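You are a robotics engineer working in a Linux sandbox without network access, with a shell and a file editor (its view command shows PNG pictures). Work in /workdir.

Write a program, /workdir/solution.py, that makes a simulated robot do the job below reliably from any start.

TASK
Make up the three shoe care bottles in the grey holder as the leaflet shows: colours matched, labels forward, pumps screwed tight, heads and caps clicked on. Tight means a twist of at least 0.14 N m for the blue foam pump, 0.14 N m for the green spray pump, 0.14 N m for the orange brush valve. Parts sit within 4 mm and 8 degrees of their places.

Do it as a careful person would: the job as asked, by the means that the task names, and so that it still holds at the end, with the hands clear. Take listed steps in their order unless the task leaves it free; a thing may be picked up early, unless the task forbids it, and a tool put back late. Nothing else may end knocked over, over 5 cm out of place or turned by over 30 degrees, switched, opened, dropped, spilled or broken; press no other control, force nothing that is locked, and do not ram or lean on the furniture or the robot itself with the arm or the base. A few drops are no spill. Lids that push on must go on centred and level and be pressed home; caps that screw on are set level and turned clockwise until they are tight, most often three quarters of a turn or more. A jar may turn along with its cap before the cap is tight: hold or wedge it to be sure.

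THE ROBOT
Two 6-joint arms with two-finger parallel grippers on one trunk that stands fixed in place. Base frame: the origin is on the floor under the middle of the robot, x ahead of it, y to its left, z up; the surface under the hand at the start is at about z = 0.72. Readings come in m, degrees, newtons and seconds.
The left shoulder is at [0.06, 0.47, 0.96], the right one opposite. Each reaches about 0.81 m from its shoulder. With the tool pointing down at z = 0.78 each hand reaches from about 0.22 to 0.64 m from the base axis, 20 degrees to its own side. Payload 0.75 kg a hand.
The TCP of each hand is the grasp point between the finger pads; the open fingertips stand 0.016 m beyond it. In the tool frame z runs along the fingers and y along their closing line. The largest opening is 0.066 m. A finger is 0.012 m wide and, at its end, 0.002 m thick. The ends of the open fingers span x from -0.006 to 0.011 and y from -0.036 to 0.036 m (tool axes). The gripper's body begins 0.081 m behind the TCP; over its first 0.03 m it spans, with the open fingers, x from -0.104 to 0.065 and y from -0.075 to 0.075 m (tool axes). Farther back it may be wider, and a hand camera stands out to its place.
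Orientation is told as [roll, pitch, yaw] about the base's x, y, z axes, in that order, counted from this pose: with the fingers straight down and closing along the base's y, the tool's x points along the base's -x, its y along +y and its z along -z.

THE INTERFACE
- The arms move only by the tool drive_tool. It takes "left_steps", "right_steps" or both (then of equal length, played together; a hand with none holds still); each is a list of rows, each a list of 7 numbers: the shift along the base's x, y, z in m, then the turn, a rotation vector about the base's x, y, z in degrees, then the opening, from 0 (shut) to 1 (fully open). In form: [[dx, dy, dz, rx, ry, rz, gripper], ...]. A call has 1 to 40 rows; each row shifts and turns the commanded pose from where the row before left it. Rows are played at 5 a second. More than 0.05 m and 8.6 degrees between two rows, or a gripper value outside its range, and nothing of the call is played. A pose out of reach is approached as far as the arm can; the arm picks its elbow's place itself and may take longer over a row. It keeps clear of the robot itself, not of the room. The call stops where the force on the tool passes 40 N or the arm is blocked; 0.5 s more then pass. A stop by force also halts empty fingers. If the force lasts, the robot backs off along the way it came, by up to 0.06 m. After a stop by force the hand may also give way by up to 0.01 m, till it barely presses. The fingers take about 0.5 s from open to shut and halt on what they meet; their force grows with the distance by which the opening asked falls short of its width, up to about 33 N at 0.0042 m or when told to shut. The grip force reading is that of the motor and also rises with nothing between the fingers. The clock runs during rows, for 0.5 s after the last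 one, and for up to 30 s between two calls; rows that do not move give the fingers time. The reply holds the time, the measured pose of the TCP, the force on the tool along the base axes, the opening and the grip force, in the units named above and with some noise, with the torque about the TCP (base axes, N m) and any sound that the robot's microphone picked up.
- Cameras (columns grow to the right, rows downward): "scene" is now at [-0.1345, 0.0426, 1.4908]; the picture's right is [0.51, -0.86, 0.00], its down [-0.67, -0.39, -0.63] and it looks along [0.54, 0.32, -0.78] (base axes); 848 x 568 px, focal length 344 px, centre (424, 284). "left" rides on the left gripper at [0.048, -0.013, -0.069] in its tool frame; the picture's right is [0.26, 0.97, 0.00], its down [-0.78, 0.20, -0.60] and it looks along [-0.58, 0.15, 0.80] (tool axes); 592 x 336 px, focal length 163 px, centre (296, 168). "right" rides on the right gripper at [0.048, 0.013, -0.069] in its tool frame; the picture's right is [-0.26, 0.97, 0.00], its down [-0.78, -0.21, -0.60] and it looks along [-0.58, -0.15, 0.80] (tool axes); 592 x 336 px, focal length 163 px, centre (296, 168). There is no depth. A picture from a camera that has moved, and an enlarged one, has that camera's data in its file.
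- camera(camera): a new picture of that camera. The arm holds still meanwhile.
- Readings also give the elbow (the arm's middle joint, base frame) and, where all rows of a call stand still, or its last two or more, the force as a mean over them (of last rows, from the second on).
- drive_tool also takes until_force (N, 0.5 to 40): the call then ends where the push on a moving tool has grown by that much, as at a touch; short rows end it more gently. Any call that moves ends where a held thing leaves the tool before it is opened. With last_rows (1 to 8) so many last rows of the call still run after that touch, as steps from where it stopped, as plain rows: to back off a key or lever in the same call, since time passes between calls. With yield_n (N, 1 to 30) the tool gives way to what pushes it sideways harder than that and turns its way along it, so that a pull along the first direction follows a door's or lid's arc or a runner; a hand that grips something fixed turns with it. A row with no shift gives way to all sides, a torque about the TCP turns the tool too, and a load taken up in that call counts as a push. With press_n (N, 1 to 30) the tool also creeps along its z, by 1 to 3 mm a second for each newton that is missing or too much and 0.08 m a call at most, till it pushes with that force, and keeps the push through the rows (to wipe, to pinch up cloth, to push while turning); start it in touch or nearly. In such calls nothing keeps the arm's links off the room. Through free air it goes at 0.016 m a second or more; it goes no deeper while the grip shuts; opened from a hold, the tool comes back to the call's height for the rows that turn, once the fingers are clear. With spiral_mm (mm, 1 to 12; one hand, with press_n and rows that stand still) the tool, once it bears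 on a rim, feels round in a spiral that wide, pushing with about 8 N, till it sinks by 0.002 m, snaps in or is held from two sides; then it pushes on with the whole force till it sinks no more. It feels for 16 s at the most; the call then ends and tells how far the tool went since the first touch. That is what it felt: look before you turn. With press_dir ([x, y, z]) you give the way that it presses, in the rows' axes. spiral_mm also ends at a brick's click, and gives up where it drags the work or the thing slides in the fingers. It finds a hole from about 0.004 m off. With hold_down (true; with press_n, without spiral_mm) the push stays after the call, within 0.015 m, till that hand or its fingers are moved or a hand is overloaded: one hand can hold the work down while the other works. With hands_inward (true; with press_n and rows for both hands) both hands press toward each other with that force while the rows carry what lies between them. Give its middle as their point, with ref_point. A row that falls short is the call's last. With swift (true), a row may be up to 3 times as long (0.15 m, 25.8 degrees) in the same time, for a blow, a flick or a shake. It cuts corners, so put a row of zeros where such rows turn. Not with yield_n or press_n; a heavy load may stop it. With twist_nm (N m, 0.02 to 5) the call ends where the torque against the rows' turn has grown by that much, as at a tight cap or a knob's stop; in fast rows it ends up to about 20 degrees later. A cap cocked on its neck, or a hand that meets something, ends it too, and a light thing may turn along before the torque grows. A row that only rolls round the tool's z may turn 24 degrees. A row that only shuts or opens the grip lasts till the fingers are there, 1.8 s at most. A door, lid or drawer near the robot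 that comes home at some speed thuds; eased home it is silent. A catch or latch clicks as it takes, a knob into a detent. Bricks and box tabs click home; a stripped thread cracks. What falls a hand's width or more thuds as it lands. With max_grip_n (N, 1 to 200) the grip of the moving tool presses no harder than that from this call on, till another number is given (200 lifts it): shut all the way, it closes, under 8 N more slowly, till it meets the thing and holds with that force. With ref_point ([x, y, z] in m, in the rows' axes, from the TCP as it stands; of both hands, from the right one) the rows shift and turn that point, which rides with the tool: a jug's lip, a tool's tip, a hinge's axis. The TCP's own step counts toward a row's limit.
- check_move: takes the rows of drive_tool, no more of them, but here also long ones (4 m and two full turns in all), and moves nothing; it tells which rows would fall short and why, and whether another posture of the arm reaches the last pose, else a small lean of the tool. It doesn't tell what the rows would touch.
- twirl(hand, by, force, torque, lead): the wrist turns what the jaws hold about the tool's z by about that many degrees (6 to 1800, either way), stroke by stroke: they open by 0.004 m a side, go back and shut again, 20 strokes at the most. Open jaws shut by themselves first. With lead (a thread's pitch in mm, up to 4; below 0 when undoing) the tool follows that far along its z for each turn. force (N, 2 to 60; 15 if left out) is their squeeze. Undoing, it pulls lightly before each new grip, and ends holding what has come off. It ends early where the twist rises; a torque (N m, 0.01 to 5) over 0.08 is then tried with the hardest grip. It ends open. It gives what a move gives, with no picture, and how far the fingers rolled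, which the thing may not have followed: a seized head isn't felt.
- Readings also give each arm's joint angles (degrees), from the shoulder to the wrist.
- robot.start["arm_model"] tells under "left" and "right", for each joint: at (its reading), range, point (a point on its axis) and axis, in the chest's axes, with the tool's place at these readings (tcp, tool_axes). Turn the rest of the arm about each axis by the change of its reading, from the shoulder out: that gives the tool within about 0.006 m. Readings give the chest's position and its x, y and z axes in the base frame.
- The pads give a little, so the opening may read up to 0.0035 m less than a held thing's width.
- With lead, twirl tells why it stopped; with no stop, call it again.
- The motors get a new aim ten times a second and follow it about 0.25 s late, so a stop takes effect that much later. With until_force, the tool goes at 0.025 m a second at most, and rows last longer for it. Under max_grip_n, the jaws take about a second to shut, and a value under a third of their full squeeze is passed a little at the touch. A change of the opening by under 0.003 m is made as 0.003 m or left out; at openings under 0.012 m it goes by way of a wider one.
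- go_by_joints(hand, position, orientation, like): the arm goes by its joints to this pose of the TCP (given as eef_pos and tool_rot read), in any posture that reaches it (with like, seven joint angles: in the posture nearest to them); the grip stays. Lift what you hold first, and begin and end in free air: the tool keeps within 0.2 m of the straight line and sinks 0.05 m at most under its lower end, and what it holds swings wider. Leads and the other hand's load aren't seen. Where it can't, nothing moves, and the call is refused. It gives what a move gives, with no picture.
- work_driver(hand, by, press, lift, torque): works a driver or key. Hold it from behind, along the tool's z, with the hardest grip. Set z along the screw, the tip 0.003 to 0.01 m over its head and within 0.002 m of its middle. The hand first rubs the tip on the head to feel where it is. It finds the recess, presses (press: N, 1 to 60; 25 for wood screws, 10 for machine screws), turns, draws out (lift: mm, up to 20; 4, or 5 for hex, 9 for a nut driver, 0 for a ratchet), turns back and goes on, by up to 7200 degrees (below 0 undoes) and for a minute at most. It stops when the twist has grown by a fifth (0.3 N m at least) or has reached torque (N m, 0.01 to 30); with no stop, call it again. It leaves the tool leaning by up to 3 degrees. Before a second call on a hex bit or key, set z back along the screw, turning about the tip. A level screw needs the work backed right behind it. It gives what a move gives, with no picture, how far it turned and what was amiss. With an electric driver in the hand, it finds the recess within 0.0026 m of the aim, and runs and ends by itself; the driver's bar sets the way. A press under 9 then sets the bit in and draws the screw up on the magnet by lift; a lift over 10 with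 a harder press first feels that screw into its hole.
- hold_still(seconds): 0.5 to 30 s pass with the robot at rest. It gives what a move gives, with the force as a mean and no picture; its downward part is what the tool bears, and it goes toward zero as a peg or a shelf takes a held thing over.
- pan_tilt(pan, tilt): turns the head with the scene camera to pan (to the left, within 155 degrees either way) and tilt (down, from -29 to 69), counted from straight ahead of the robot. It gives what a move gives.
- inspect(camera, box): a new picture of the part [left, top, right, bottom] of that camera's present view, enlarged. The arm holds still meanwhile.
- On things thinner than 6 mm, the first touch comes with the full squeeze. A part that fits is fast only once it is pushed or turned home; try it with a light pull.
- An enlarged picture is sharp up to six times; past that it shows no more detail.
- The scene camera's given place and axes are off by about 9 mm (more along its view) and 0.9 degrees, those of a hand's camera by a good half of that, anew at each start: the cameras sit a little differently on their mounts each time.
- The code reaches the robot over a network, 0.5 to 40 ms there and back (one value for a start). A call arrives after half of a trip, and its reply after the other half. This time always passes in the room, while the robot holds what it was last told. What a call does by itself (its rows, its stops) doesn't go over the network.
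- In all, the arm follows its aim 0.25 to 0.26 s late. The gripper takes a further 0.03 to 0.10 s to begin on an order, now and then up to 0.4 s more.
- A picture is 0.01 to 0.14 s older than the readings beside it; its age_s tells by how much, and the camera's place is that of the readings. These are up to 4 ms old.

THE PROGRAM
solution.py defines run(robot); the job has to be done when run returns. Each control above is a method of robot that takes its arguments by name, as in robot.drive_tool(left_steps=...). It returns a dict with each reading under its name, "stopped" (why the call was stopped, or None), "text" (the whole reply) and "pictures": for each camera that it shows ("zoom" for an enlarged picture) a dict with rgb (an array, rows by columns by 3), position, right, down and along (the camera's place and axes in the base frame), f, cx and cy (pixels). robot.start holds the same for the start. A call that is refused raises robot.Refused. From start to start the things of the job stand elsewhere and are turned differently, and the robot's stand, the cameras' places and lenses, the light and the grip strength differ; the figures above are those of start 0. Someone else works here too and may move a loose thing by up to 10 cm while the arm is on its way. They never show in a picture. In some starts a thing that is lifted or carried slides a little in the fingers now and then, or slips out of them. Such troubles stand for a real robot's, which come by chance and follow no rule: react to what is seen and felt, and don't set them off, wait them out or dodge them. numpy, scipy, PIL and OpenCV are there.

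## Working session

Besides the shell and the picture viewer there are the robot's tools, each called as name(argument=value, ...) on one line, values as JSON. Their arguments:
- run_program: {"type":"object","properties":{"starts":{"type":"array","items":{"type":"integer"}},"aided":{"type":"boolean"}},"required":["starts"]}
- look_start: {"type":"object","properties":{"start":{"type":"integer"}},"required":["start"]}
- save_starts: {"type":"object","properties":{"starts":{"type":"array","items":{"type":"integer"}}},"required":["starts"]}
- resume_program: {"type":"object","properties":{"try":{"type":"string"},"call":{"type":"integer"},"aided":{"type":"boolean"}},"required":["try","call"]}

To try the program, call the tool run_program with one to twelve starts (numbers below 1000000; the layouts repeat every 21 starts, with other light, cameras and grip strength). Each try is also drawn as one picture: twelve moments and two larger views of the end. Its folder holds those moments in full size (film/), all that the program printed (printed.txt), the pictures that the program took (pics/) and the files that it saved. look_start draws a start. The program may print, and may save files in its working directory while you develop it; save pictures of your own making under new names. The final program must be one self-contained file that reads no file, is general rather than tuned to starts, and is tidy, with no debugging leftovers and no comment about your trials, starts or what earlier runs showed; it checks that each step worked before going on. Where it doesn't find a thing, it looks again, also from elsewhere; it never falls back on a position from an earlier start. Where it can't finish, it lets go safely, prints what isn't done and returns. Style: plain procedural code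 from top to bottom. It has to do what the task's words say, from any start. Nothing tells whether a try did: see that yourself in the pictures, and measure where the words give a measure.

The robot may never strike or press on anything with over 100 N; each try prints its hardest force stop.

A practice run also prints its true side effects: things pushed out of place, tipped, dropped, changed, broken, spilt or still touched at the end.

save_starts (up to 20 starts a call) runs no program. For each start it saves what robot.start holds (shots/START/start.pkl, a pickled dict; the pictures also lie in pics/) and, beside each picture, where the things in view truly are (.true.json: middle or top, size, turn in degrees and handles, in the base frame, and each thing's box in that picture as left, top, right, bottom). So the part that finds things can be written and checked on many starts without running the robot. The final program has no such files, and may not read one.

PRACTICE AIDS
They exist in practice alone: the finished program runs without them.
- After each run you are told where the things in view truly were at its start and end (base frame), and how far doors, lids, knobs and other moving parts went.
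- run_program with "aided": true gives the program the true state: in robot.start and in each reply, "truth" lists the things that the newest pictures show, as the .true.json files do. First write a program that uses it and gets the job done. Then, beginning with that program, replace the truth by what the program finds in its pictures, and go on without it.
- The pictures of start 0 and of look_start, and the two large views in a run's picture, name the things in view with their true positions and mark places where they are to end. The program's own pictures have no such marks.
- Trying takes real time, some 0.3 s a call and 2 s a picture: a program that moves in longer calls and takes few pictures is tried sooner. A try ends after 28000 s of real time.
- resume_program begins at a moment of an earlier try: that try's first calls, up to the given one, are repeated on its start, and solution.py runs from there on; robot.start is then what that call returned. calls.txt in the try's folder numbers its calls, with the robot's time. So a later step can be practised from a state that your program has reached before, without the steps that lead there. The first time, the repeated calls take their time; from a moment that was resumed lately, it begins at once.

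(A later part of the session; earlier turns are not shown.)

```bash
cd /workdir; cat src/e_look.py src/g_move.py
```

```text
# ---------------------------------------------------------------- looking

def hand_body(arm, margin=1.5):
    return thing("hand", pose=arm.tool, solids=hand_shape(arm.side, arm.width, margin))


def finger_body(tool, width):
    return thing("fingers", pose=tool, solids=finger_shape(width, 1.5))


def limb_bodies(arm):
    """The upper arm and the forearm, as things that may hide others."""
    chain = links(arm, arm.q + arm.state[ZEROS])
    return [thing("limb", pose=frame(chain.places[k], swing(UP, chain.places[k + 1] - chain.places[k])),
                  solids=[block((-55, -55, -50), (55, 55, 320))]) for k in (1, 2)]


def placed(cell):
    """Everything whose place is known."""
    return [body for body in [cell.holder, cell.rack, *cell.parts] if body.pose is not None]


def take_view(cell, arm=None, points=None):
    """A picture from a hand's camera or the scene camera, enlarged round the points if any are given."""
    name = arm.name if arm else "scene"
    lens = arm.lens if arm else cell.lens
    lens.pose = arm.tool @ true_mount(arm) if arm else lens.pose
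    if points is None:
        picture = cell.robot.camera(camera=name)["pictures"][name]
    else:
        pixels = np.clip(project(lens, points)[0], 0, lens.size)
        half = np.clip((np.ptp(pixels, axis=0) / lens.size).max(), 1 / 6, 0.98) * lens.size / 2
        centre = np.clip((pixels.max(0) + pixels.min(0)) / 2, half, lens.size - half)
        picture = cell.robot.inspect(camera=name, box=[int(v) for v in np.r_[centre - half, centre + half]])["pictures"]["zoom"]
    return view_from(cell, arm, picture)


def view_from(cell, arm, picture):
    view = make_view(picture)
    view.arm = arm
    if arm:
        arm.q = joints_for(arm, view.pose @ inverse(arm.mount))
        place_hand(arm)
        view.pose = arm.tool @ true_mount(arm)
    else:
        view.pose = cell.lens.pose
    view.screens = [finger_body(each.tool, each.width) if each is arm else hand_body(each) for each in cell.arms]
    view.screens += [limb for each in cell.arms if each is not arm for limb in limb_bodies(each)]
    return view


def camera_rates(arm):
    """How the hand's camera moves with each figure of the calibration."""
    poses = [true_tool(arm, arm.q, state) @ true_mount(arm, state) for state in arm.state + 1e-5 * np.eye(31, 30)]
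    return np.array([twist_between(poses[-1], pose) for pose in poses[:-1]]).T / 1e-5


def forget_local(arm):
    """The calibration's local rest holds only near the posture in which it was measured."""
    keep = np.ones(30)
    keep[LOCAL] = np.exp(-np.abs(arm.q - arm.looked_from).max() / (25 * DEG) - 0.03)
    arm.spread = arm.spread * np.outer(keep, keep) + np.diag((1 - keep ** 2) * CALIBRATION_SIGMA ** 2)
    arm.looked_from = arm.q


def learn(arm, rates, camera):
    """Takes a fitted camera pose into the arm's calibration."""
    gain = arm.spread @ rates.T @ np.linalg.inv(camera.spread)
    arm.state = arm.state + gain @ camera.twist
    arm.spread = arm.spread - gain @ (camera.spread - camera.remains) @ gain.T


def hull_points(body):
    return np.vstack([piece.points for piece in body.solids])


def core(body):
    """The middle of a part's coloured body."""
    return carry(body.pose, body.solids[0].middle)


def standing(body):
    return abs(body.pose[2, 2]) > 0.99


def flat_on_table(body):
    """Whether a thing stands or lies square on the table."""
    square = standing(body) or abs(body.pose[2, 2]) < 0.02
    return square and abs(carry(body.pose, hull_points(body))[:, 2].min() - TABLE_Z) < 0.8 * MM


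def slack(cell, body, scale=1.0):
    """How far a thing may be from where it is thought to be."""
    for arm in cell.arms:
        if body is arm.load:
            return likely(np.array([0.7, 0.4, 0.7]) * scale, np.array([0.5, 1.0, 0.5]) * scale, arm.tool[:3, :3])
    if body is cell.holder:
        return likely(0, 0)
    if body is cell.rack:
        return likely((0.3, 0.3, 0), (0, 0, 0.15))
    if flat_on_table(body):
        return likely((scale, scale, 0.03), (0.02, 0.02, 2 * scale))
    return likely(0.5 * scale, (0.3 if standing(body) else 1.2) * scale)


def merit_of(result):
    return 2 * result.agreed[0] - result.expected[0]


def refit(cell, body, views):
    """Tries poses round a thing's present one, and keeps the one that fits the views best."""
    start, others, tries = body.pose, placed(cell), []
    for scale in (0, 3, 8):
        body.pose = start
        moved = mover([body], core(body), slack(cell, body, max(scale, 1)))
        if scale:
            moved.twist = search(views, [body], others, moved.spread, moved.pivot, 0.4 * scale)
            body.pose, moved.twist = motion(moved.twist, moved.pivot) @ start, np.zeros(6)
        result = fit(views, [body], others, [moved], (3, 2, 1.2, 1.0) if scale else ())
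        tries.append((merit_of(result) - 2 * scale, result.share[0], body.pose))
    log("  refit", body.name, *[f"{m:.0f} {s:.2f} {tw(twist_between(start, p))}" for m, s, p in tries])  #DBG
    _, share, pose = max(tries, key=lambda each: each[0])
    body.pose = pose if share > 0.5 else start
    return share


def refine(cell, views, focus=(), scale=2.0):
    """Fits the cameras and the known things to views of one moment. Things in focus may be further off.

    Each thing is left with the number of edge samples that should show, and the share of them that do.
    Returns whether the views as a whole fit.
    """
    for body in placed(cell):
        body.expected, body.share = 0, 0
    bodies = [b for b in placed(cell) if any(in_picture(v, project(v, carry(b.pose, hull_points(b)))[0]).any() for v in views)]
    loads = [arm.load for arm in cell.arms]
    before = {member: member.pose for member in views + bodies + [s for v in views for s in v.screens]}
    head = mover([v for v in views if not v.arm], cell.lens.pose[:3, 3], cell.lens_spread + likely(0.15, 0.008))
    hands, reach = {}, 2.5 * scale if focus else 2.5
    for number, arm in enumerate(cell.arms):
        own = [v for v in views if v.arm is arm]
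        if own or arm.load in bodies:
            forget_local(arm)
            rates = camera_rates(arm)
            riders = [v.screens[number] for v in views] + [b for b in bodies if b is arm.load]
            hand = hands[arm] = mover(own + riders, (arm.tool @ true_mount(arm))[:3, 3], rates @ arm.spread @ rates.T + likely(0.05, 0.02))
            hand.rates = rates
            if own and np.sqrt(np.trace(hand.spread[:3, :3]) + 0.06 * np.trace(hand.spread[3:, 3:])) > 5 * MM:
                hand.twist = -search(own[:1], [b for b in bodies if b not in loads], [], hand.spread, hand.pivot, 6.0)
                reach = max(reach, 9)
    movers = [mover([b], core(b), slack(cell, b, scale if b in focus else 1.0)) for b in bodies]
    reaches = [r for r in (9, 6, 4) if r < 1.3 * reach] + [2.5, 1.5, 1.0]
    result = fit(views, bodies, [], movers + [head, *hands.values()], reaches)
    note_fit(cell, views, bodies, result, hands, head, movers)  #DBG
    good = result.share > 0.5
    if result.agreed[good].sum() < max(40, 0.35 * result.expected.sum()):
        for member, pose in before.items():
            member.pose = pose
        return False
    cell.lens.pose, cell.lens_spread = motion(head.twist, head.pivot) @ cell.lens.pose, head.remains
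    for body, moved, expected, share in zip(bodies, movers, result.expected, result.share):
        body.expected, body.share = expected, share
        if share < 0.5 and body not in loads:
            body.pose = before[body]
        if body.colour and expected > 30 and share < (0.7 if body in focus else 0.45):
            body.share = refit(cell, body, views)
    for arm, hand in hands.items():
        learn(arm, hand.rates, hand)
        if arm.load is not None:
            arm.in_hand = inverse(true_tool(arm, arm.q)) @ arm.load.pose
        place_hand(arm)
    return True


def calibrate_mount(arm, view):
    """Finds from the fingertips in a view where the camera sits on its hand."""
    fingers = thing("fingers", pose=frame(), solids=finger_shape(arm.width))
    lens = Record(**{**vars(view), "pose": arm.mount, "screens": []})
    camera = mover([lens], arm.mount[:3, 3], np.diag(CALIBRATION_SIGMA[MOUNT] ** 2))
    camera.twist = -search([lens], [fingers], [], camera.spread, camera.pivot, 4.0)
    if fit([lens], [fingers], [], [camera], (4, 3, 2, 1.5, 1.0, 0.7)).share[0] < 0.65:
        return False
    camera.remains = camera.remains + likely(0.3, 0)
    learn(arm, np.eye(30)[MOUNT], camera)
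    return True


# ---------------------------------------------------------------- finding things

def unexplained(view, colour, pale, bodies):
    """Pixels, a few millimetres apart, in patches of the colour that no known thing accounts for."""
    strength = view.maps[TONES.index(colour)]
    mask = ((strength > 0.11) & (strength < 0.36) if pale else strength > 0.27).astype(np.uint8)
    scale = view.f * MM / np.linalg.norm(on_level(view, view.centre, TABLE_Z) - view.pose[:3, 3])
    known = np.zeros_like(mask)
    for body in bodies:
        for piece in body.solids + body.marks:
            pixels, depth = project(view, carry(body.pose, piece.points))
            if piece.tone == colour and depth.min() > 0.01:
                cv2.fillConvexPoly(known, cv2.convexHull(np.clip(pixels, -5000, 5000).round().astype(np.int32)), 1)
    disc = cv2.getStructuringElement(cv2.MORPH_ELLIPSE, (int(np.clip(5 * scale, 3, 25)) | 1,) * 2)
    mask = cv2.morphologyEx(mask & ~cv2.dilate(known, disc), cv2.MORPH_OPEN, disc)
    step = int(np.clip(2.2 * scale, 1, 12))
    rows, columns = np.nonzero(cv2.dilate(mask, disc)[::step, ::step])
    return np.c_[columns, rows] * float(step), max(1.3, 1.8 * scale)


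def resting_axes(kind, fallen):
    """The ways in which a thing of this kind may stand or lie."""
    def lying(headings, tilts):
        return [about(2, h * DEG) @ about(1, t * DEG) for h in headings for t in tilts]
    if kind == "holder":
        return list(about(2, np.array([-3, 0, 3]) * DEG))
    if kind == "bottle":
        return list(about(2, np.arange(0, 90, 9) * DEG))
    if kind == "pump":
        return lying(range(0, 360, 12), (90, 60, 115)) + [np.eye(3)]
    return [np.eye(3)] + lying(range(0, 180, 15), (90,) if fallen else ())


def guesses(view, body, pixels, blur, fallen=False):
    """The best few poses that put the body's middle on one of the pixels, resting on the table."""
    centre, found = body.solids[0].middle, []
    for axes in resting_axes(body.kind, fallen):
        height = ((centre - hull_points(body)) @ axes[2]).max()
        spots = on_level(view, pixels, TABLE_Z + height)
        spots = spots[(spots[:, 0] > 0.15) & (spots[:, 0] < 0.78) & (np.abs(spots[:, 1]) < 0.75)]
        patches = np.unique(np.floor(spots[:, :2] / 0.09), axis=0, return_inverse=True)[1].ravel()
        for patch in np.unique(patches):
            near = spots[patches == patch]
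            body.pose = frame(near.mean(0) - axes @ centre, axes)
            scores = motion_scores(view, visible_edges(view, [body], []), frame(near - near.mean(0)), blur)
            found.append((scores.max(), near[scores.argmax()], axes))
    best = []
    for _, spot, axes in sorted(found, key=lambda guess: -guess[0]):
        alike = [a for s, a in best if np.linalg.norm(s - spot) < 0.015]
        if len(best) < 5 and len(alike) < 3 and all(a[:, 2] @ axes[:, 2] < 0.9 for a in alike):
            best.append((spot, axes))
    body.pose = None
    return [frame(spot - axes @ centre, axes) for spot, axes in best]


def find(cell, part, views, fallen=False):
    """Looks for a part in the views, and gives it the pose that fits them all best."""
    part.pose = None
    others, best, best_merit = placed(cell), None, 15
    for view in views:
        for guess in guesses(view, part, *unexplained(view, part.colour, part.kind == "cap", others), fallen):
            part.pose = guess
            for on_table in [True] * bool(flat_on_table(part)) + [False] * (part.kind == "pump"):
                part.pose = guess
                free = likely((4, 4, 15), 12, swing(UP, unit(core(part) - view.pose[:3, 3])))
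                own = fit([view], [part], others, [mover([part], core(part), slack(cell, part, 5) if on_table else free)], (6, 4, 3, 2, 1.2))
                if own.share[0] > 0.5:
                    result = fit(views, [part], others, [mover([part], core(part), slack(cell, part, 4))], (9, 6, 4, 2.5, 1.5, 1.0))
                    merit = merit_of(result) * (1 if on_table else 0.85)
                    note_guess(cell, part, own, result, views.index(view))  #DBG
                    if merit > best_merit:
                        best, best_merit, share = part.pose, merit, result.share[0]
        if best is not None and share > 0.7 and best_merit > 75:
            break
    part.pose = best
    return best is not None


def find_holder(cell, view):
    """Finds the holder, and the rack beside it."""
    holder, rack, scores = cell.holder, cell.rack, []
    for holder.pose in guesses(view, holder, np.mgrid[:view.size[0]:2.5, :view.size[1]:2.5].reshape(2, -1).T, 2.0):
        result = fit([view], [holder], [], [mover([holder], core(holder), likely(6, (1, 1, 3)))], (8, 6, 4, 3))
        scores.append((result.share[0], holder.pose))
    share, pose = max(scores, key=lambda score: score[0], default=(0, None))
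    holder.pose = None
    if share > 0.4:
        holder.pose = frame(on_level(view, project(view, pose[:3, 3])[0], TABLE_Z), about(2, heading(pose[:3, 0])))
        rack.pose = holder.pose @ frame((-0.073, -0.225, 0))
        rack.pose = motion(search([view], [rack], [], likely((12, 12, 0), (0, 0, 2)), core(rack), 7.0), core(rack)) @ rack.pose
    return holder.pose is not None


def calibrate_scene(cell, views):
    """Fits the scene camera to the holder and the rack, which stand flat on the table."""
    head = mover(views, cell.lens.pose[:3, 3], likely(12, 1.0))
    flat = [mover([body], core(body), likely((8, 8, 0), (0, 0, 2))) for body in (cell.holder, cell.rack)]
    result = fit(views, [cell.holder, cell.rack], [], flat + [head], (8, 6, 4, 3, 2, 1.5, 1.0))
    cell.lens.pose, cell.lens_spread = views[0].pose, likely(2.0, 0.2)
    return result.share[0] > 0.5


def label_evidence(bottle, view, bodies):
    """For each face of a bottle, how many points of a label's white bands are in sight, and how many are white."""
    grid = np.array([(-21.3, y, z) for y in np.linspace(-12, 12, 5) for z in (14, 20, 26, 32, 67, 71, 74)]) * MM
    counts = np.zeros((4, 2))
    for face in range(4):
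        pose = bottle.pose @ frame(axes=about(2, face * np.pi / 2))
        points = carry(pose, grid)
        sights = view.pose[:3, 3] - points
        slant = unit(sights) @ -pose[:3, 0]
        width = slant * 42 * MM * view.f / np.linalg.norm(sights, axis=1)
        seen = clear_sight(view, points, bodies) & (slant > 0.2) & (width > 10)
        strength = read_map(view.maps[TONES.index(bottle.colour)], project(view, points[seen])[0])
        white = read_map(view.maps[TONES.index("white")], project(view, points[seen])[0])
        counts[face] = seen.sum(), np.sum((strength < 0.16) & (white > 0.55))
    return counts


# ---------------------------------------------------------------- getting about and surveying

class Trouble(Exception):
    """A step did not work."""


def travel(cell, arm, goal, opening=None, alone=True):
    """Takes an arm to joint angles by a clear path; alone, it first sends the other arm out of its way."""
    if alone and np.abs(other_arm(cell, arm).q - rest_joints(other_arm(cell, arm))).max() > 6 * DEG:
        retire(cell, other_arm(cell, arm))
    opening = arm.opening if opening is None else opening
    for _ in range(3):
        miss = twist_between(links(arm, arm.q).tool, links(arm, goal).tool)
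        if np.linalg.norm(miss[:3]) < 12 * MM and np.linalg.norm(miss[3:]) < 4 * DEG and opening == arm.opening:
            return
        path = plan_path(cell, arm, goal, arm.width if arm.load is not None else opening)
        if path is None:
            raise Trouble("no clear path")
        arm.opening = opening
        stopped = follow(cell, arm, path)
        if stopped and stopped != FELL_SHORT:
            raise Trouble(stopped)
    raise Trouble(FELL_SHORT)


def retire(cell, arm):
    travel(cell, arm, rest_joints(arm), alone=False)


def rest_joints(arm):
    return joints_for(arm, tool_pose((0.28, 0.5 * arm.side, 1.03)))


def bench_views(cell):
    """Enlarged views from the head of all the places where parts may be."""
    return [take_view(cell, None, carry(cell.holder.pose, corners((x, y, 0.035), (0.11, 0.16, 0.035))))
            for x in (-0.14, 0.06) for y in (0.26, -0.02, -0.3)]


def viewpoint(cell, points, normals):
    """The arm and joint angles, well above everything, from which a hand's camera sees most of the points."""
    options, bodies = [], obstacles(cell)
    for arm in cell.arms:
        draw, count = cell.random.uniform, 3000
        places = points[cell.random.integers(len(points), size=count)] * (1, 1, 0) + draw((-0.2, -0.2, 0.87), (0.15, 0.2, 0.95), (count, 3))
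        tools = tool_pose(places, draw(-np.pi, np.pi, count), draw(0, 50 * DEG, count), draw(-np.pi, np.pi, count))
        q = joints_to_reach(arm, tools)
        cameras = tools @ true_mount(arm)
        local = carry(inverse(cameras), points)
        sights = cameras[:, None, :3, 3] - points
        framed = np.all(np.abs(local[..., :2]) * arm.lens.f < 0.42 * arm.lens.size * local[..., 2:], axis=-1)
        worth = framed * np.clip(np.sum(sights * normals, -1) / np.sum(sights ** 2, -1) - 1, 0, 1.5)
        toll = 0.03 * np.abs(q - arm.q).max(1) + 0.1 * (np.abs(arm.q - rest_joints(arm)).max() < 6 * DEG)
        order = np.argsort(-worth.sum(1) * (1 - toll) * (posture_room(arm, q) > 6 * DEG))[:60]
        order = order[(posture_room(arm, q[order]) > 6 * DEG) & (hand_clearance(tools[order], FULL_OPENING, bodies, 0.825) > 0.9 * FAR)]
        for k in order[:20]:
            lens = Record(**{**vars(arm.lens), "pose": cameras[k], "screens": [finger_body(tools[k], FULL_OPENING)]})
            options.append((worth[k] @ clear_sight(lens, points, bodies) * (1 - toll[k]), arm, q[k]))
    if not options:
        raise Trouble("no place to look from")
    return max(options, key=lambda option: option[0])[1:]


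def look_from_above(cell, points, normals):
    """Views of the points from a hand, brought to a good place for it."""
    arm, goal = viewpoint(cell, points, normals)
    travel(cell, arm, goal, FULL_OPENING)
    views = [take_view(cell, arm)]
    seen = clear_sight(views[0], points, obstacles(cell))
    if seen.any():
        views.append(take_view(cell, arm, np.vstack([corners(point, 0.03) for point in points[seen]])))
    return views if refine(cell, views) else []


def calibrate_arm(cell, arm):
    """Measures where the hand and its camera truly are, from views of the bench."""
    y = arm.side * np.clip(arm.side * cell.holder.pose[1, 3] + 0.12, 0.1, 0.4)
    poses = [tool_pose((0.33, y, 0.97), -0.3 * arm.side, 0.1), tool_pose((0.38, y - 0.06 * arm.side, 0.93), -0.9 * arm.side, 0.4),
             tool_pose((0.3, y, 0.93), 0.3 * arm.side, 0.2), tool_pose((0.36, y + 0.08 * arm.side, 0.95), -0.6 * arm.side, 0.3)]
    mounted, fitted = False, 0
    for pose in poses:
        travel(cell, arm, joints_to_reach(arm, pose), FULL_OPENING)
        view = take_view(cell, arm)
        if not mounted:
            mounted = calibrate_mount(arm, view)
            view.pose = arm.tool @ true_mount(arm)
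        fitted += mounted and refine(cell, [view])
        if fitted == 2:
            return
    raise Trouble(f"the {arm.name} hand's camera could not be calibrated")


def search_for(cell, parts, views):
    """Looks for the parts in the views, then with the hands wherever the table has not been seen."""
    table = carry(cell.holder.pose, np.mgrid[-0.21:0.14:0.02, -0.44:0.28:0.02, 0.012:1].reshape(3, -1).T)
    table = table[clearance(table[:, None], [cell.holder, cell.rack] + cell.bench, floor=0) > 5 * MM]
    unseen = table
    for attempt in range(12):
        for part in parts:
            if part.pose is None:
                find(cell, part, views, fallen=attempt > 2)
        if all(part.pose is not None for part in parts):
            return
        for view in views:
            unseen = unseen[~clear_sight(view, unseen, obstacles(cell)) | (np.linalg.norm(unseen - view.pose[:3, 3], axis=1) > (0.35 if view.arm else 2))]
        unseen = unseen if len(unseen) > 2 else table
        views = look_from_above(cell, unseen, UP)
    raise Trouble("not found: " + ", ".join(part.name for part in parts if part.pose is None))


def read_labels(cell, views):
    """Turns each bottle's pose so that its -x face is the labelled one, looking round them as needed."""
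    counts = {bottle: np.zeros((4, 2)) for bottle in cell.parts if bottle.kind == "bottle" and not bottle.labelled}
    for _ in range(8):
        points, normals = [], []
        for bottle in list(counts):
            counts[bottle] += sum(label_evidence(bottle, view, obstacles(cell, bottle)) for view in views)
            seen, white = counts[bottle].T
            labelled, bare = (white >= 6) & (white > 0.6 * seen), (seen >= 10) & (white < 0.15 * seen)
            log("label", bottle.name, counts[bottle].astype(int).tolist())  #DBG
            if labelled.sum() == 1 or bare.sum() == 3:
                face = labelled.argmax() if labelled.sum() == 1 else bare.argmin()
                bottle.pose, bottle.labelled = bottle.pose @ frame(axes=about(2, face * np.pi / 2)), True
                del counts[bottle]
                continue
            for face in bottle.pose @ frame(axes=about(2, np.flatnonzero(~bare | bare.all()) * np.pi / 2)):
                points += list(carry(face, np.array([(-22, -8, 25), (-22, 8, 25), (-22, 0, 70)]) * MM))
                normals += [-face[:3, 0]] * 3
        if not counts:
            return
        views = look_from_above(cell, np.array(points), np.array(normals))
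    raise Trouble("the labels could not be made out")


def survey(cell):
    """Finds the holder and the parts, and calibrates the cameras and arms against them."""
    for arm in cell.arms:
        goal = rest_joints(arm)
        follow(cell, arm, arm.q + np.outer(eased(int(np.abs(goal - arm.q).max() / (3.5 * DEG)) + 3), goal - arm.q))
    for pan in (6, 18, -8):
        cell.robot.pan_tilt(pan=pan, tilt=52)
        picture = cell.robot.camera(camera="scene")["pictures"]["scene"]
        cell.lens = lens_of(picture)
        if find_holder(cell, view_from(cell, None, picture)):
            views = bench_views(cell)
            if calibrate_scene(cell, views):
                break
    else:
        raise Trouble("the holder was not found")
    cell.bench = bench(cell.holder)
    for part in sorted(cell.parts, key=lambda part: ("bottle", "cap", "pump", "head").index(part.kind)):
        find(cell, part, views)
    refine(cell, views)
    for arm in cell.arms[::-1]:
        calibrate_arm(cell, arm)
    search_for(cell, cell.parts, views)
    read_labels(cell, views)


def make_cell(robot):
    robot = Spy(robot)  #DBG
    parts = [thing(kind, colour) for kind in ("bottle", "pump", "head", "cap") for colour in COLOURS]
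    for part in parts:
        part.grips, part.skin, part.failed, part.labelled = grips_of(part), skin(part.solids, 5 * MM), [], False
    cell = Record(robot=robot, arms=[make_arm(robot.start, "left", 1), make_arm(robot.start, "right", -1)],
                  holder=thing("holder"), rack=thing("rack"), bench=[], parts=parts, random=np.random.default_rng(0))
    take_readings(cell, robot.start)
    return cell
```

```bash
cd /workdir; cat src/f_plan.py
```

```text
# ---------------------------------------------------------------- clearance

PAD = np.array([3.2, 0, 12]) * MM
FAR = 20 * MM
GAP = 3.5 * MM
BACK_OFF = 0.065

# What else stands at the bench, in the holder's axes (mm): cloth, tray, tin, tub, the dryer with its
# handle and plug, and the things along the walls.
BENCH = [((54, -104, 0), (300, 152, 3.5)), ((-160, 276, 0), (34, 474, 23)), ((152, -250, 0), (232, -170, 27)),
         ((105, 190, 0), (280, 315, 64)), ((55, -800, 10), (420, -303, 330)), ((85, -800, 320), (420, -290, 600)),
         ((22, -334, 57), (55, -321, 71)), ((22, -334, 189), (55, -321, 203)), ((108, -303, 0), (160, -282, 45)),
         ((55, 345, 0), (240, 490, 45)), ((260, -290, 0), (500, 520, 240)), ((-200, 490, 0), (500, 800, 110))]
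BENCH_DRUMS = [(102, -180, (0, 26, 38)), (22, -327.3, (57, 203, 6.5))]


def bench(holder):
    bodies = [thing("bench", pose=holder.pose, solids=[block(low, high)]) for low, high in BENCH]
    return bodies + [thing("bench", pose=holder.pose @ frame((x * MM, y * MM, 0)), solids=[drum(*size)])
                     for x, y, size in BENCH_DRUMS]


def skin(solids, spacing):
    """Points spread over the faces of some solids, and twice as closely along their edges."""
    points = []
    for piece in solids:
        hull = ConvexHull(piece.points)
        for triangle, normal, others in zip(piece.points[hull.simplices], hull.equations[:, :3], hull.neighbors):
            count = int(4 * np.linalg.norm(np.ptp(triangle, axis=0)) / spacing) + 1
            shares = np.array([(i, j, count - i - j) for i in range(count + 1) for j in range(count + 1 - i)])
            on_edge = np.any((shares == 0) & (hull.equations[others, :3] @ normal < 0.9), axis=1)
            points.append(np.c_[shares / count @ triangle, np.where(np.any(shares == count, axis=1), 0, 2 - on_edge)])
    points = np.vstack(points)
    points = points[np.argsort(points[:, 3], kind="stable")]
    cells = np.round(points[:, :3] / spacing * np.where(points[:, 3:] < 2, 2, 1))
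    return points[np.unique(np.c_[cells, points[:, 3] < 2], axis=0, return_index=True)[1], :3]


def hand_skin(side):
    """Points on a shut hand, how each moves as it opens, and the margin that each is to keep."""
    end, knuckle, *rest = hand_shape(side, 0)[2:]
    finger = np.vstack([end.points, skin([end], 7 * MM), skin([knuckle], 11 * MM)])
    rest = np.vstack([skin(rest[:3], 15 * MM), skin(rest[3:4], 11 * MM), skin(rest[4:], 25 * MM)])
    points = np.vstack([finger, finger * (1, -1, 1), rest])
    slide = np.outer(np.repeat([0.5, -0.5, 0], [len(finger), len(finger), len(rest)]), (0, 1, 0))
    return Record(points=points, slide=slide, margins=np.interp(points[:, 2], (-0.15, -0.07, 0.016), (4 * MM, 2.5 * MM, 0.3 * MM)))


def obstacles(cell, *but):
    return [body for body in placed(cell) + cell.bench if body not in but]


def clearance(points, bodies, margins=0.0, floor=TABLE_Z):
    """For each set of points, how far it keeps from the table and the bodies, up to FAR."""
    flat = points.reshape(-1, 3)
    least = flat[:, 2] - floor
    reach = FAR + np.max(margins)
    if len(flat):
        columns = flat.T.copy()
        low, high = columns.min(1), columns.max(1)
    for body in bodies if len(flat) else []:
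        extent = carry(body.pose, hull_points(body))
        start, end = extent.min(0) - reach, extent.max(0) + reach
        if np.any(start > high) or np.any(end < low):
            continue
        near = np.flatnonzero((columns[2] < end[2]) & (columns[1] > start[1]) & (columns[1] < end[1]))
        near = near[(columns[0, near] > start[0]) & (columns[0, near] < end[0])]
        local = carry(inverse(body.pose), flat[near])
        for piece in body.solids:
            least[near] = np.minimum(least[near], (piece.planes[:, :3] @ local.T + piece.planes[:, 3:]).max(0))
    return np.minimum((least.reshape(points.shape[:-1]) - margins).min(-1), FAR)


def hand_clearance(arm, tools, openings, bodies, floor=TABLE_Z, caution=1.0):
    openings, hand = np.broadcast_to(openings, len(tools)), arm.skin
    return np.concatenate([clearance(carry(tools[k:k + 100], hand.points + openings[k:k + 100, None, None] * hand.slide),
                                     bodies, caution * hand.margins, floor) for k in range(0, len(tools) or 1, 100)])


def snag(part, shifts, bodies):
    """How far the shifts would drive a part into the bodies, beyond what it touches already."""
    points = carry(part.pose, part.skin)
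    depths = np.zeros(len(shifts))
    for body in bodies:
        rooms = clearance(points + np.vstack([np.zeros(3), shifts])[:, None], [body], floor=0)
        depths = np.maximum(depths, min(rooms[0], 0) - rooms[1:])
    return depths


def posture_room(arm, q):
    """How far the joints are from their stops, and the hand's cameras from the forearm (an angle)."""
    chain = links(arm, q)
    cameras = carry(chain.tool, np.array([(-111, 0, -130), (-74, 0, -145), (66, 0, -95)]) * MM) - chain.places[..., 3:4, :]
    return np.minimum(joint_room(q), angle_between(cameras, -chain.axes[..., 3:4, :]).min(-1) - 22 * DEG)


# ---------------------------------------------------------------- choosing grips
# A hold is the tool's pose in a part's own axes. A part that cannot go straight to its seat is
# put down at a free spot on the table and taken afresh from there.

SEAT_HEIGHT = dict(bottle=5.7 * MM, pump=89 * MM, head=28.3 * MM, cap=18.3 * MM)
PARENT = dict(pump="bottle", head="pump", cap="pump")
RISE = dict(bottle=0.05, pump=0.09, head=0.03, cap=0.045)
RELAY_COST = 2.5

# Where the pads may take a part: height on its axis and width (mm), cost, and whether it can be fitted so.
GRIP_PLACES = dict(bottle=[(56, 42, 0, True), (72, 42, 0.6, True)],
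                   pump=[(9.5, 35.2, 0, True), (-10, 12.8, 1.5, False), (-32, 4.4, 3, False)],
                   head=[(9, 20.6, 0, True)], cap=[(26, 34.4, 0, True)])

# Where it may be pinched in a tight place: range of heights and width (mm), the angle by which the
# closing line is turned towards the axis, how much more or less that may be, and the room (mm) forfeited.
PINCH_PLACES = dict(bottle=[(92, 98, 23.4, 0, 3, 0)], head=[(5, 15, 20.6, 0, 25, 0)], cap=[(14, 36, 34.4, 0, 25, 0)],
                    pump=[(3, 15, 35.2, 0, 15, 0), (-12, -5, 12.8, 0, 15, 0.5), (-58, -25, 4.4, 0, 15, 1),
                          (13, 13, 26, 90, 10, 1.2), (31, 37, 6, 0, 15, 1.5)])


def part_named(cell, kind, colour):
    return next(part for part in cell.parts if (part.kind, part.colour) == (kind, colour))


def parent_of(cell, part):
    return part_named(cell, PARENT[part.kind], part.colour) if part.kind in PARENT else cell.holder


def seat_of(cell, part, above=0.0):
    """Where a part is to end, or a height above that."""
    parent = parent_of(cell, part)
    base = parent.pose if parent.fitted or parent is cell.holder else seat_of(cell, parent)
    across = 0.075 * (1 - COLOURS.index(part.colour)) if part.kind == "bottle" else 0
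    return base @ frame((0, across, SEAT_HEIGHT[part.kind] + above))


def fixtures(cell):
    return [body for body in obstacles(cell) if body.fitted or not body.colour]


def stacks_to_come(cell, part):
    """Stand-ins for what will be in the holder by the time that this part is fitted."""
    kinds = KINDS[:KINDS.index(part.kind) + 1]
    return [Record(pose=seat_of(cell, other), solids=other.solids) for other in cell.parts
            if other.kind in kinds and other is not part and not other.fitted]


def grips_of(part, arm):
    """The usual holds on a part, by grip and by the headings round it that are alike."""
    faces, turns = (range(0, 360, 90), [0]) if part.kind == "bottle" else ([0], range(0, 360, 15))
    rows = [(height * MM, width * MM, cost + 0.8 * (lean < 0), fits, lean * DEG, face * DEG)
            for height, width, cost, fits in GRIP_PLACES[part.kind] for lean in range(-140, 141, 10) for face in faces]
    height, width, cost, fits, lean, face = map(np.array, zip(*rows))
    holds = tool_pose(np.outer(height, UP)[:, None], face[:, None] + np.array(turns) * DEG, lean[:, None]) @ frame(-PAD)
    keep = hand_clearance(arm, holds[:, 0], width + 2 * GAP, [thing(part.kind, part.colour, frame())], -1) > 1.5 * MM
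    return Record(holds=holds[keep], width=width[keep], cost=cost[keep], fits=fits[keep])


def gripped(part, in_hand):
    """A part's pose in the hand, once the closing fingers have centred it and turned it square."""
    axis, height = in_hand[:3, 2], carry(inverse(in_hand), PAD)[2]
    lengthwise = abs(axis[1]) > 0.7
    centre = carry(in_hand, UP * (13 * MM if lengthwise else height))
    square = swing(axis, axis * ((0, 1, 0) if lengthwise else (1, 0, 1)))
    if part.kind == "bottle" and height < 87 * MM:
        face = square @ in_hand[:3, np.abs(in_hand[1, :2]).argmin()]
        square = swing(face, face * (1, 0, 1)) @ square
    return motion(np.r_[0, -centre[1], 0, turn_vector(square)], centre) @ in_hand


def hold_costs(arm, grips, pose, rise, bodies=None, wanted=True):
    """What it costs to come in, take a part at this pose and lift it (or the reverse), by grip and heading.

    Without bodies only the arm's reach counts.
    """
    tools = pose @ grips.holds
    q = joints_to_reach(arm, np.stack([tools, tools @ frame((0, 0, -BACK_OFF)), shifted(tools, rise * UP)]))
    room = np.where(np.abs(q - q[0]).max((0, -1)) < 40 * DEG, posture_room(arm, q).min(0), -1)
    slope = np.abs(tools[..., 2, 1])
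    costs = 1.5 * np.exp(-room.clip(0) / (6 * DEG)) + 0.8 * (1 + tools[..., 2, 2]) + 3 * slope ** 2 + grips.cost[:, None]
    alive = np.nonzero((room > 2.5 * DEG) & (tools[..., 2, 2] < 0.1) & (slope < 0.75) & np.reshape(wanted, (-1, 1)))
    least = np.full(len(alive[0]), FAR)
    for back, lift in ((0, 0), (1, 0), (0.25, 0), (0.6, 0), (0, 0.3), (0, 1)) if bodies is not None else ():
        moved = shifted(tools[alive] @ frame((0, 0, -back * BACK_OFF)), lift * rise * UP)
        openings = grips.width[alive[0]] + (0 if lift else 2 * GAP)
        least = np.minimum(least, hand_clearance(arm, moved, openings, bodies, TABLE_Z - 1.5 * MM) - 3 * MM * back)
        alive, least = tuple(index[least > 0] for index in alive), least[least > 0]
    result = np.full(costs.shape, np.inf)
    result[alive] = costs[alive] + 2.5 * np.exp(-least / (2.5 * MM))
    return result


def lift_for(part, bodies):
    """How far a part has to be lifted to come free; 0 if something is over it."""
    heights = np.arange(1, 11) * 0.01
    free = (clearance(carry(part.pose, part.skin) + np.outer(heights, UP)[:, None], bodies) > 0) & (heights > 0.035)
    count = free.argmax() + 1 if free.any() else 4
    return heights[count - 1] if snag(part, np.outer(heights[:count], UP), bodies).max() < 3 * MM else 0


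def pick_costs(cell, part, bodies):
    """The costs of the usual holds on a part where it lies; holds like those that failed cost more."""
    lift = lift_for(part, bodies)
    costs = np.array([hold_costs(arm, part.grips, part.pose, lift, bodies, lift > 0) for arm in cell.arms])
    return costs + 2.0 * likeness(part.pose @ part.grips.holds, part.failed)


def likeness(tools, others):
    """For each tool pose, roughly how many of the others are like it."""
    return sum(np.exp(-np.sum(((tools - other)[..., :3, :] * (3, 3, 3, 70)) ** 2, axis=(-1, -2))) for other in others)


def best_hold(cell, grips, start, end, pose):
    """The plan with the cheapest arm and grip that serve at both ends, given the hold costs there."""
    total = start.min(2) + end.min(2)
    arm, grip = np.unravel_index(total.argmin(), total.shape)
    return Record(cost=total[arm, grip], arm=cell.arms[arm], hold=grips.holds[grip, start[arm, grip].argmin()],
                  width=grips.width[grip], way=-UP, lift=None, final=False,
                  pose=pose, tool=pose @ grips.holds[grip, end[arm, grip].argmin()])


def free_spots(cell, part, bodies):
    """Poses on the open table in which a part could be put down, by spot and turn, and a cost for each."""
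    spots = carry(cell.holder.pose, np.mgrid[-0.175:0:0.025, -0.46:0.25:0.025, 0:1].reshape(3, -1).T)
    if part.kind == "pump" or part.pose[2, 2] < -0.7:
        axes = about(2, np.arange(0, 360, 30) * DEG) @ about(1, np.pi / 2)
    else:
        axes = about(2, np.arange(0, 360, 15 if part.kind == "bottle" else 360) * DEG)
    centre = part.solids[0].middle
    poses = frame(spots[:, None] + ((centre - hull_points(part)) @ axes[0, 2]).max() * UP - axes @ centre, axes)
    room = clearance(spots[:, None] + np.vstack([ring(0.008, 0.04, 16), ring(0.008, 0.02, 8)]), bodies, floor=0)[:, None]
    tail = carry(poses, np.outer((0.6, 1), UP) * hull_points(part)[:, 2].min())
    clear = (room > -8 * MM) & (clearance(tail, bodies, floor=0) > 12 * MM)
    return poses, np.where(clear, 1 - room / FAR, np.inf)


def plan_relay(cell, part, grips, start, end, bodies, best):
    """A plan, if there is a better one than the best so far, that takes a part to a free spot.

    start has the costs of the grips where the part lies, end those of its usual grips at its seat.
    """
    poses, costs = free_spots(cell, part, bodies)
    spots = poses[:, 0, :3, 3]
    distances = np.array([np.linalg.norm(spots[:, :2] - arm.shoulder[:2], axis=1) for arm in cell.arms])
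    strain = (np.maximum(distances - 0.48, 0) / 0.1) ** 2 + (np.maximum(0.27 - distances, 0) / 0.04) ** 2
    merit = costs.min(1) + 0.5 * np.linalg.norm(spots - core(part), axis=1)
    merit += sum((strain + np.minimum(each.min((1, 2)), 50)[:, None]).min(0) for each in (start, end))
    options = []
    for _ in range(6):
        spot = merit.argmin()
        merit[np.linalg.norm(spots - spots[spot], axis=1) < 0.06] = np.inf
        options += [(poses[spot, k], costs[spot, k]) for k in np.flatnonzero(np.isfinite(costs[spot]))]

    def by_way_of(pose, cost, around):
        down, up = (np.array([hold_costs(arm, these, pose, 0.04, around, np.isfinite(each).any(1))
                              for arm, each in zip(cell.arms, other_end)]) for these, other_end in ((grips, start), (part.grips, end)))
        plan = best_hold(cell, grips, start, down, pose)
        plan.cost += cost + RELAY_COST + min(best_hold(cell, part.grips, up, end, pose).cost, 20)
        return plan

    bounds = [by_way_of(*option, None).cost for option in options]
    for tried, k in enumerate(np.argsort(bounds)[:24]):
        if bounds[k] + 0.7 < best.cost and (tried < 8 or best.cost > 20):
            best = min(best, by_way_of(*options[k], bodies), key=lambda plan: plan.cost)
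    return best


def seat_costs(cell, part, bodies):
    return np.array([hold_costs(arm, part.grips, seat_of(cell, part), RISE[part.kind], bodies, part.grips.fits) for arm in cell.arms])


def plan_move(cell, part, bodies, due, keep_clear):
    """How to take a part by a usual grip, to its seat if it is due and else to a free spot."""
    start, best = pick_costs(cell, part, bodies), Record(cost=np.inf)
    if not np.isfinite(start).any():
        return best
    to_come = stacks_to_come(cell, part)
    end = seat_costs(cell, part, bodies if due else fixtures(cell) + to_come)
    if due:
        best = best_hold(cell, part.grips, start, end, seat_of(cell, part))
        best.final = True
        if best.cost < RELAY_COST + start.min() + end.min() + 1.5 or not np.isfinite(end).any():
            return best
    return plan_relay(cell, part, part.grips, start, end, obstacles(cell, part) + to_come + keep_clear, best)


def pinches(place, genes):
    """The holds, openings and ways out that rows of numbers from 0 to 1 stand for, and a toll for odd ones."""
    low, high, width, across, most_skew, forfeit = place
    spread = 2 * genes.T - 1
    height, skew, lean = low + genes[:, 0] * (high - low), spread[1] * most_skew, spread[2] * (45 if across else 180)
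    pads = PAD + np.c_[2.7 * spread[3], 0 * skew, 2.3 * spread[4]] * MM
    holds = frame(np.outer(height * MM, UP), about(2, spread[5] * 2 * np.pi) @ about(0, (across + skew) * DEG))
    holds = holds @ tool_pose(12.5 * MM * UP * bool(across), np.pi * (spread[9] > 0), lean * DEG) @ frame(-pads)
    ways = unit(np.c_[spread[6], 0.4 * spread[7], -np.ones(len(genes))])
    toll = forfeit + 0.6 * spread[1] ** 2 + 0.25 * (spread[3] ** 2 + spread[4] ** 2) + 0.2 * (spread[6] ** 2 + spread[7] ** 2)
    return holds, (width / np.cos(skew * DEG) + 3 + 12 * genes[:, 8]) * MM, ways, toll * MM


def pinch_merits(arm, part, place, genes, bodies, to_beat):
    """How much room each pinch has on its way in and out, less its tolls."""
    holds, openings, ways, toll = pinches(place, genes)
    tools = part.pose @ holds
    outs = np.einsum("nij,nj->ni", tools[:, :3, :3], ways)
    q = joints_to_reach(arm, np.stack([tools, shifted(tools, outs * BACK_OFF)]))
    reach = np.where(np.abs(q[1] - q[0]).max(1) < 40 * DEG, posture_room(arm, q).min(0), -1)
    room = np.where((reach > 1.5 * DEG) & (outs[:, 2] > 0.2) & (tools[:, 2, 2] < 0.1), 7 * MM, -1.0)
    toll = toll + 2 * MM * np.exp(-reach.clip(0) / (2 * DEG)) + 1.5 * MM * likeness(tools, part.failed)
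    for back in (0, 0.065, 0.015, 0.03, 0.006, 0.046):
        k = np.flatnonzero(room - toll > to_beat)
        moved = shifted(tools[k], outs[k] * back)
        room[k] = np.minimum(room[k], hand_clearance(arm, moved, openings[k], bodies, TABLE_Z - 3 * MM, 0.15) - 0.03 * back)
        if back < 0.04:
            room[k] = np.minimum(room[k], 2 * hand_clearance(arm, moved, openings[k], [part], 0, 0) - 2 * MM)
    k = np.flatnonzero(room - toll > to_beat)
    depths = snag(part, np.vstack([outs[k] * back for back in (0.015, 0.035, 0.065)]), bodies).reshape(3, -1).max(0)
    return room - toll - np.bincount(k, 2 * np.maximum(depths - 0.7 * MM, 0), len(room))


def best_pinch(cell, part, bodies):
    """Breeds pinches, for each arm and each place on a part, and returns the one with the most room."""
    best = Record(merit=-1.0)
    near = [body for body in bodies if np.linalg.norm(np.clip(core(part), *np.percentile(
        carry(body.pose, hull_points(body)), (0, 100), axis=0)) - core(part)) < 0.3]
    for place, arm in itertools.product(PINCH_PLACES[part.kind], cell.arms):
        if best.merit > (6 - place[5]) * MM:
            continue
        genes = cell.random.uniform(size=(5000, 10))
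        merits = pinch_merits(arm, part, place, genes, near, -0.02)
        for scale in 0.24 * 0.86 ** np.arange(18):
            order = np.argsort(-merits)[:25]
            if merits[order[0]] < max(best.merit, -0.004) - 0.08 * scale:
                break
            young = np.repeat(genes[order], 12, axis=0)
            young = np.clip(young + cell.random.normal(size=young.shape) * scale * (1, 1, 0.17, 1, 1, 0.13, 1, 1, 1, 0.3), 0, 1)
            genes = np.vstack([genes[order], young])
            merits = np.r_[merits[order], pinch_merits(arm, part, place, young, near, max(merits[order[-1]], -0.02))]
        if merits.max() > best.merit:
            holds, _, ways, _ = pinches(place, genes[merits.argmax(), None])
            best = Record(merit=merits.max(), arm=arm, hold=holds[0], way=ways[0], width=place[2] * MM)
    return best


def plan_pinch(cell, part, pinch, keep_clear):
    """How to draw a part out of a tight place by a pinch, and take it to a free spot."""
    holds = frame(axes=about(2, np.arange(0, 360, 15) * DEG)) @ inverse(gripped(part, inverse(pinch.hold)))
    grips = Record(holds=holds[None], width=np.array([pinch.width]), cost=np.zeros(1))
    start = np.array([np.full((1, len(holds)), 0 if arm is pinch.arm else np.inf) for arm in cell.arms])
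    to_come = stacks_to_come(cell, part)
    end = seat_costs(cell, part, fixtures(cell) + to_come)
    plan = plan_relay(cell, part, grips, start, end, obstacles(cell, part) + to_come + keep_clear, Record(cost=np.inf))
    plan.hold, plan.way, plan.lift = pinch.hold, pinch.way, (part.pose @ pinch.hold)[:3, :3] @ pinch.way * BACK_OFF
    return plan


def swept_hands(part, plan):
    """The hand at the places where a plan needs room, as bodies."""
    solids = hand_shape(plan.arm.side, plan.width + 2 * GAP, 4)
    tools = [part.pose @ plan.hold @ frame(plan.way * back) for back in (0, 0.03, BACK_OFF)]
    tools += [plan.tool @ frame((0, 0, -back)) for back in (0, 0.03, BACK_OFF)] if getattr(plan, "final", False) else []
    lifted = [Record(pose=shifted(part.pose, height * UP), solids=part.solids) for height in (0.01, 0.025)]
    return [Record(pose=tool, solids=solids) for tool in tools] + lifted


def plan_for(cell, part, due, waiting=(), keep_clear=()):
    """The next move towards taking a part, as a plan: its own, or that of a loose part in its way. None if there is none."""
    bodies, fixed, keep_clear = obstacles(cell, part), fixtures(cell), list(keep_clear)
    plan = plan_move(cell, part, bodies, due, keep_clear)
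    plan.part = part
    if plan.cost < 12:
        return plan

    def clear_for(wish):
        swept = swept_hands(part, wish)
        rooms = {other: clearance(carry(other.pose, other.skin)[None], swept, floor=0)[0]
                 for other in bodies if other not in fixed and other not in waiting}
        for other in sorted(rooms, key=rooms.get) if len(waiting) < 2 else []:
            move = rooms[other] < 2 * MM and plan_for(cell, other, False, [*waiting, part], keep_clear + swept)
            if move:
                return move

    wish = plan_move(cell, part, fixed, due, keep_clear)
    move = wish.cost < min(plan.cost - 2, 20) and clear_for(wish)
    if move or plan.cost < 20:
        return move or plan
    pinch, wish = best_pinch(cell, part, bodies), None
    if pinch.merit < 4 * MM:
        wish = best_pinch(cell, part, fixed)
        move = wish.merit > pinch.merit + 1 * MM and clear_for(wish)
    log("PINCH", part.name, round(pinch.merit / MM, 1), wish and round(wish.merit / MM, 1))  #DBG
    if not move and pinch.merit > -3 * MM:
        plan = min(plan, plan_pinch(cell, part, pinch, keep_clear), key=lambda each: each.cost)
        plan.part = part
    return move or (plan if np.isfinite(plan.cost) else None)


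def hemmed_in(cell, part):
    """Whether a part lies over the holder, or would be hard to take once the holder fills."""
    to_come = stacks_to_come(cell, part)
    room = [clearance(carry(part.pose, part.skin)[None], to_come, margins, 0)[0] + margins for margins in (0.1,)][0]
    if room < 8 * MM or room > 0.11:
        return room < 8 * MM
    now, later = (pick_costs(cell, part, fixtures(cell) + more).min() for more in ([], to_come))
    return later > now + 1.5 or (later > 4 and room < 0.07)


def next_move(cell):
    """The plan for the next move: parts that the bottles would hem in first, then the leaflet's steps in order."""
    loose = [part for part in cell.parts if not part.fitted]
    due = [part for part in loose if part.kind == loose[0].kind]
    early = [part for part in loose if part not in due and part.troubles < 4 and hemmed_in(cell, part)]
    for part in early + sorted(due, key=lambda part: part.troubles):
        plan = plan_for(cell, part, part in due)
        if plan:
            return plan
    raise Trouble("there is no way to take the " + due[0].name)


# ---------------------------------------------------------------- choosing paths

def raised(arm, q, angle):
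    """The joints with the hand lifted from the shoulder, and still pointing the same way."""
    tool, stiff = links(arm, q).tool, q - angle * (np.arange(6) == 1)
    lifted = joints_for(arm, frame(links(arm, stiff).places[3] + tool[:3, 2] * HAND_LENGTH, tool[:3, :3]))
    return np.clip(lifted, JOINT_LOW, JOINT_HIGH) if np.abs(lifted - q).max() < 50 * DEG else stiff


def through(arm, nodes, fine):
    """Joint angles along straight lines through the nodes: close enough to check, or spaced as rows."""
    nodes = np.array(nodes)
    marks = np.r_[0, np.cumsum(np.abs(np.diff(nodes, axis=0) * (1, 1.4, 1, 0.45, 0.6, 0.3)).max(1) + 1e-6)]
    pace = (2.4 if arm.load is not None else 3.4) * DEG
    shares = np.linspace(0, 1, int(marks[-1] / DEG) + 2) if fine else eased(int(marks[-1] / pace) + 3)
    path = np.array([np.interp(shares * marks[-1], marks, joint) for joint in nodes.T]).T
    if arm.load is not None and arm.load.kind == "bottle" and arm.load.pose[2, 2] > 0.9:
        path[:-1] = keep_upright(arm, path[:-1])
    return path


def keep_upright(arm, path):
    """The path with the hand turned about the wrist so that its load stands plumb."""
    tools = true_tool(arm, path)
    tilts = Rotation.from_rotvec(np.cross((tools @ arm.in_hand)[:, :3, 2], UP)).as_matrix()
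    return joints_to_reach(arm, frame(carry(tools, (0, 0, -HAND_LENGTH)), tilts @ tools[:, :3, :3]) @ frame((0, 0, HAND_LENGTH)))


def path_rooms(arm, path, opening, bodies):
    """The clearance of hand, load and forearm at each point of a path, and how far the hand has come there."""
    chain, tools = links(arm, path + arm.state[ZEROS]), true_tool(arm, path)
    forearm = np.linspace(chain.places[:, 2], chain.places[:, 3], 8, axis=1)
    rooms = np.minimum(hand_clearance(arm, tools, opening, bodies), clearance(forearm, bodies, 0.04))
    if arm.load is not None:
        rooms = np.minimum(rooms, clearance(carry(tools @ arm.in_hand, arm.load.skin), bodies))
    steps = np.linalg.norm(np.diff(tools[:, :3, 3], axis=0), axis=1) + 0.1 * np.abs(np.diff(path, axis=0)).max(1)
    return rooms, np.r_[0, np.cumsum(steps)]


def ways_out(arm, q, opening, bodies):
    """Short lists of nodes that lead from q into the open, the roomiest first."""
    tool, ways = links(arm, q).tool, []
    sideways = about(2, np.arange(8) * np.pi / 4)[:, :, 0]
    for direction in [-tool[:3, 2], UP, *sideways, *unit(sideways + UP)]:
        for length in (0.03, 0.08):
            node = joints_for(arm, shifted(tool, direction * length))
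            if np.abs(node - q).max() < 40 * DEG and posture_room(arm, node) > 0:
                rooms, gone = path_rooms(arm, through(arm, [q, node], True), opening, bodies)
                ways.append((rooms[-1] + 3 * min(rooms.min() - rooms[0], 0) + 0.002 * direction[2], node))
    ways.sort(key=lambda way: -way[0])
    return [[node, raised(arm, node, angle * DEG)] for _, node in ways[:3] for angle in (8, 22)]


def plan_path(cell, arm, goal, opening, persist=True):
    """A clear path of joint angles to the goal, which keeps a held bottle upright. None if there is none."""
    other = other_arm(cell, arm)
    bodies = obstacles(cell, arm.load) + [hand_body(other, 20)] + limb_bodies(other)
    angles = (19, 30) if any(part.pose is None for part in cell.parts) else (0, 5, 11, 19, 30)
    pairs = sorted(itertools.product(angles, repeat=2), key=lambda pair: max(pair) + sum(pair))

    def routes():
        for first, last in pairs:
            yield [raised(arm, arm.q, first * DEG), raised(arm, goal, last * DEG)]
        if persist:
            outs, ins = ([[raised(arm, q, 15 * DEG)]] + ways_out(arm, q, opening, bodies) for q in (arm.q, goal))
            for between in ([], [rest_joints(arm)]):
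                yield from (out + between + back[::-1] for out in outs for back in ins)

    best, best_merit = None, -2 * MM
    for route in routes():
        path, fine = (through(arm, [arm.q, *route, goal], each) for each in (False, True))
        posture = posture_room(arm, fine)
        if np.abs(np.diff(np.vstack([arm.q, path]), axis=0)).max() > 25 * DEG or posture.min() < min(posture[0], posture[-1], 0) - DEG:
            continue
        rooms, gone = path_rooms(arm, fine, opening, bodies)
        wanted = np.minimum(0.9 * FAR, np.minimum(rooms[0] + 0.15 * gone, rooms[-1] + 0.15 * (gone[-1] - gone))) - 1 * MM
        if np.all(rooms >= wanted):
            return path
        merit = (rooms - np.minimum(wanted, 3 * MM)).min() + 0.05 * (rooms - wanted).min()
        best, best_merit = (path, merit) if merit > best_merit else (best, best_merit)
    return best if persist else None


def rest_joints(arm):
    return joints_for(arm, tool_pose((0.28, 0.5 * arm.side, 1.03)))
```

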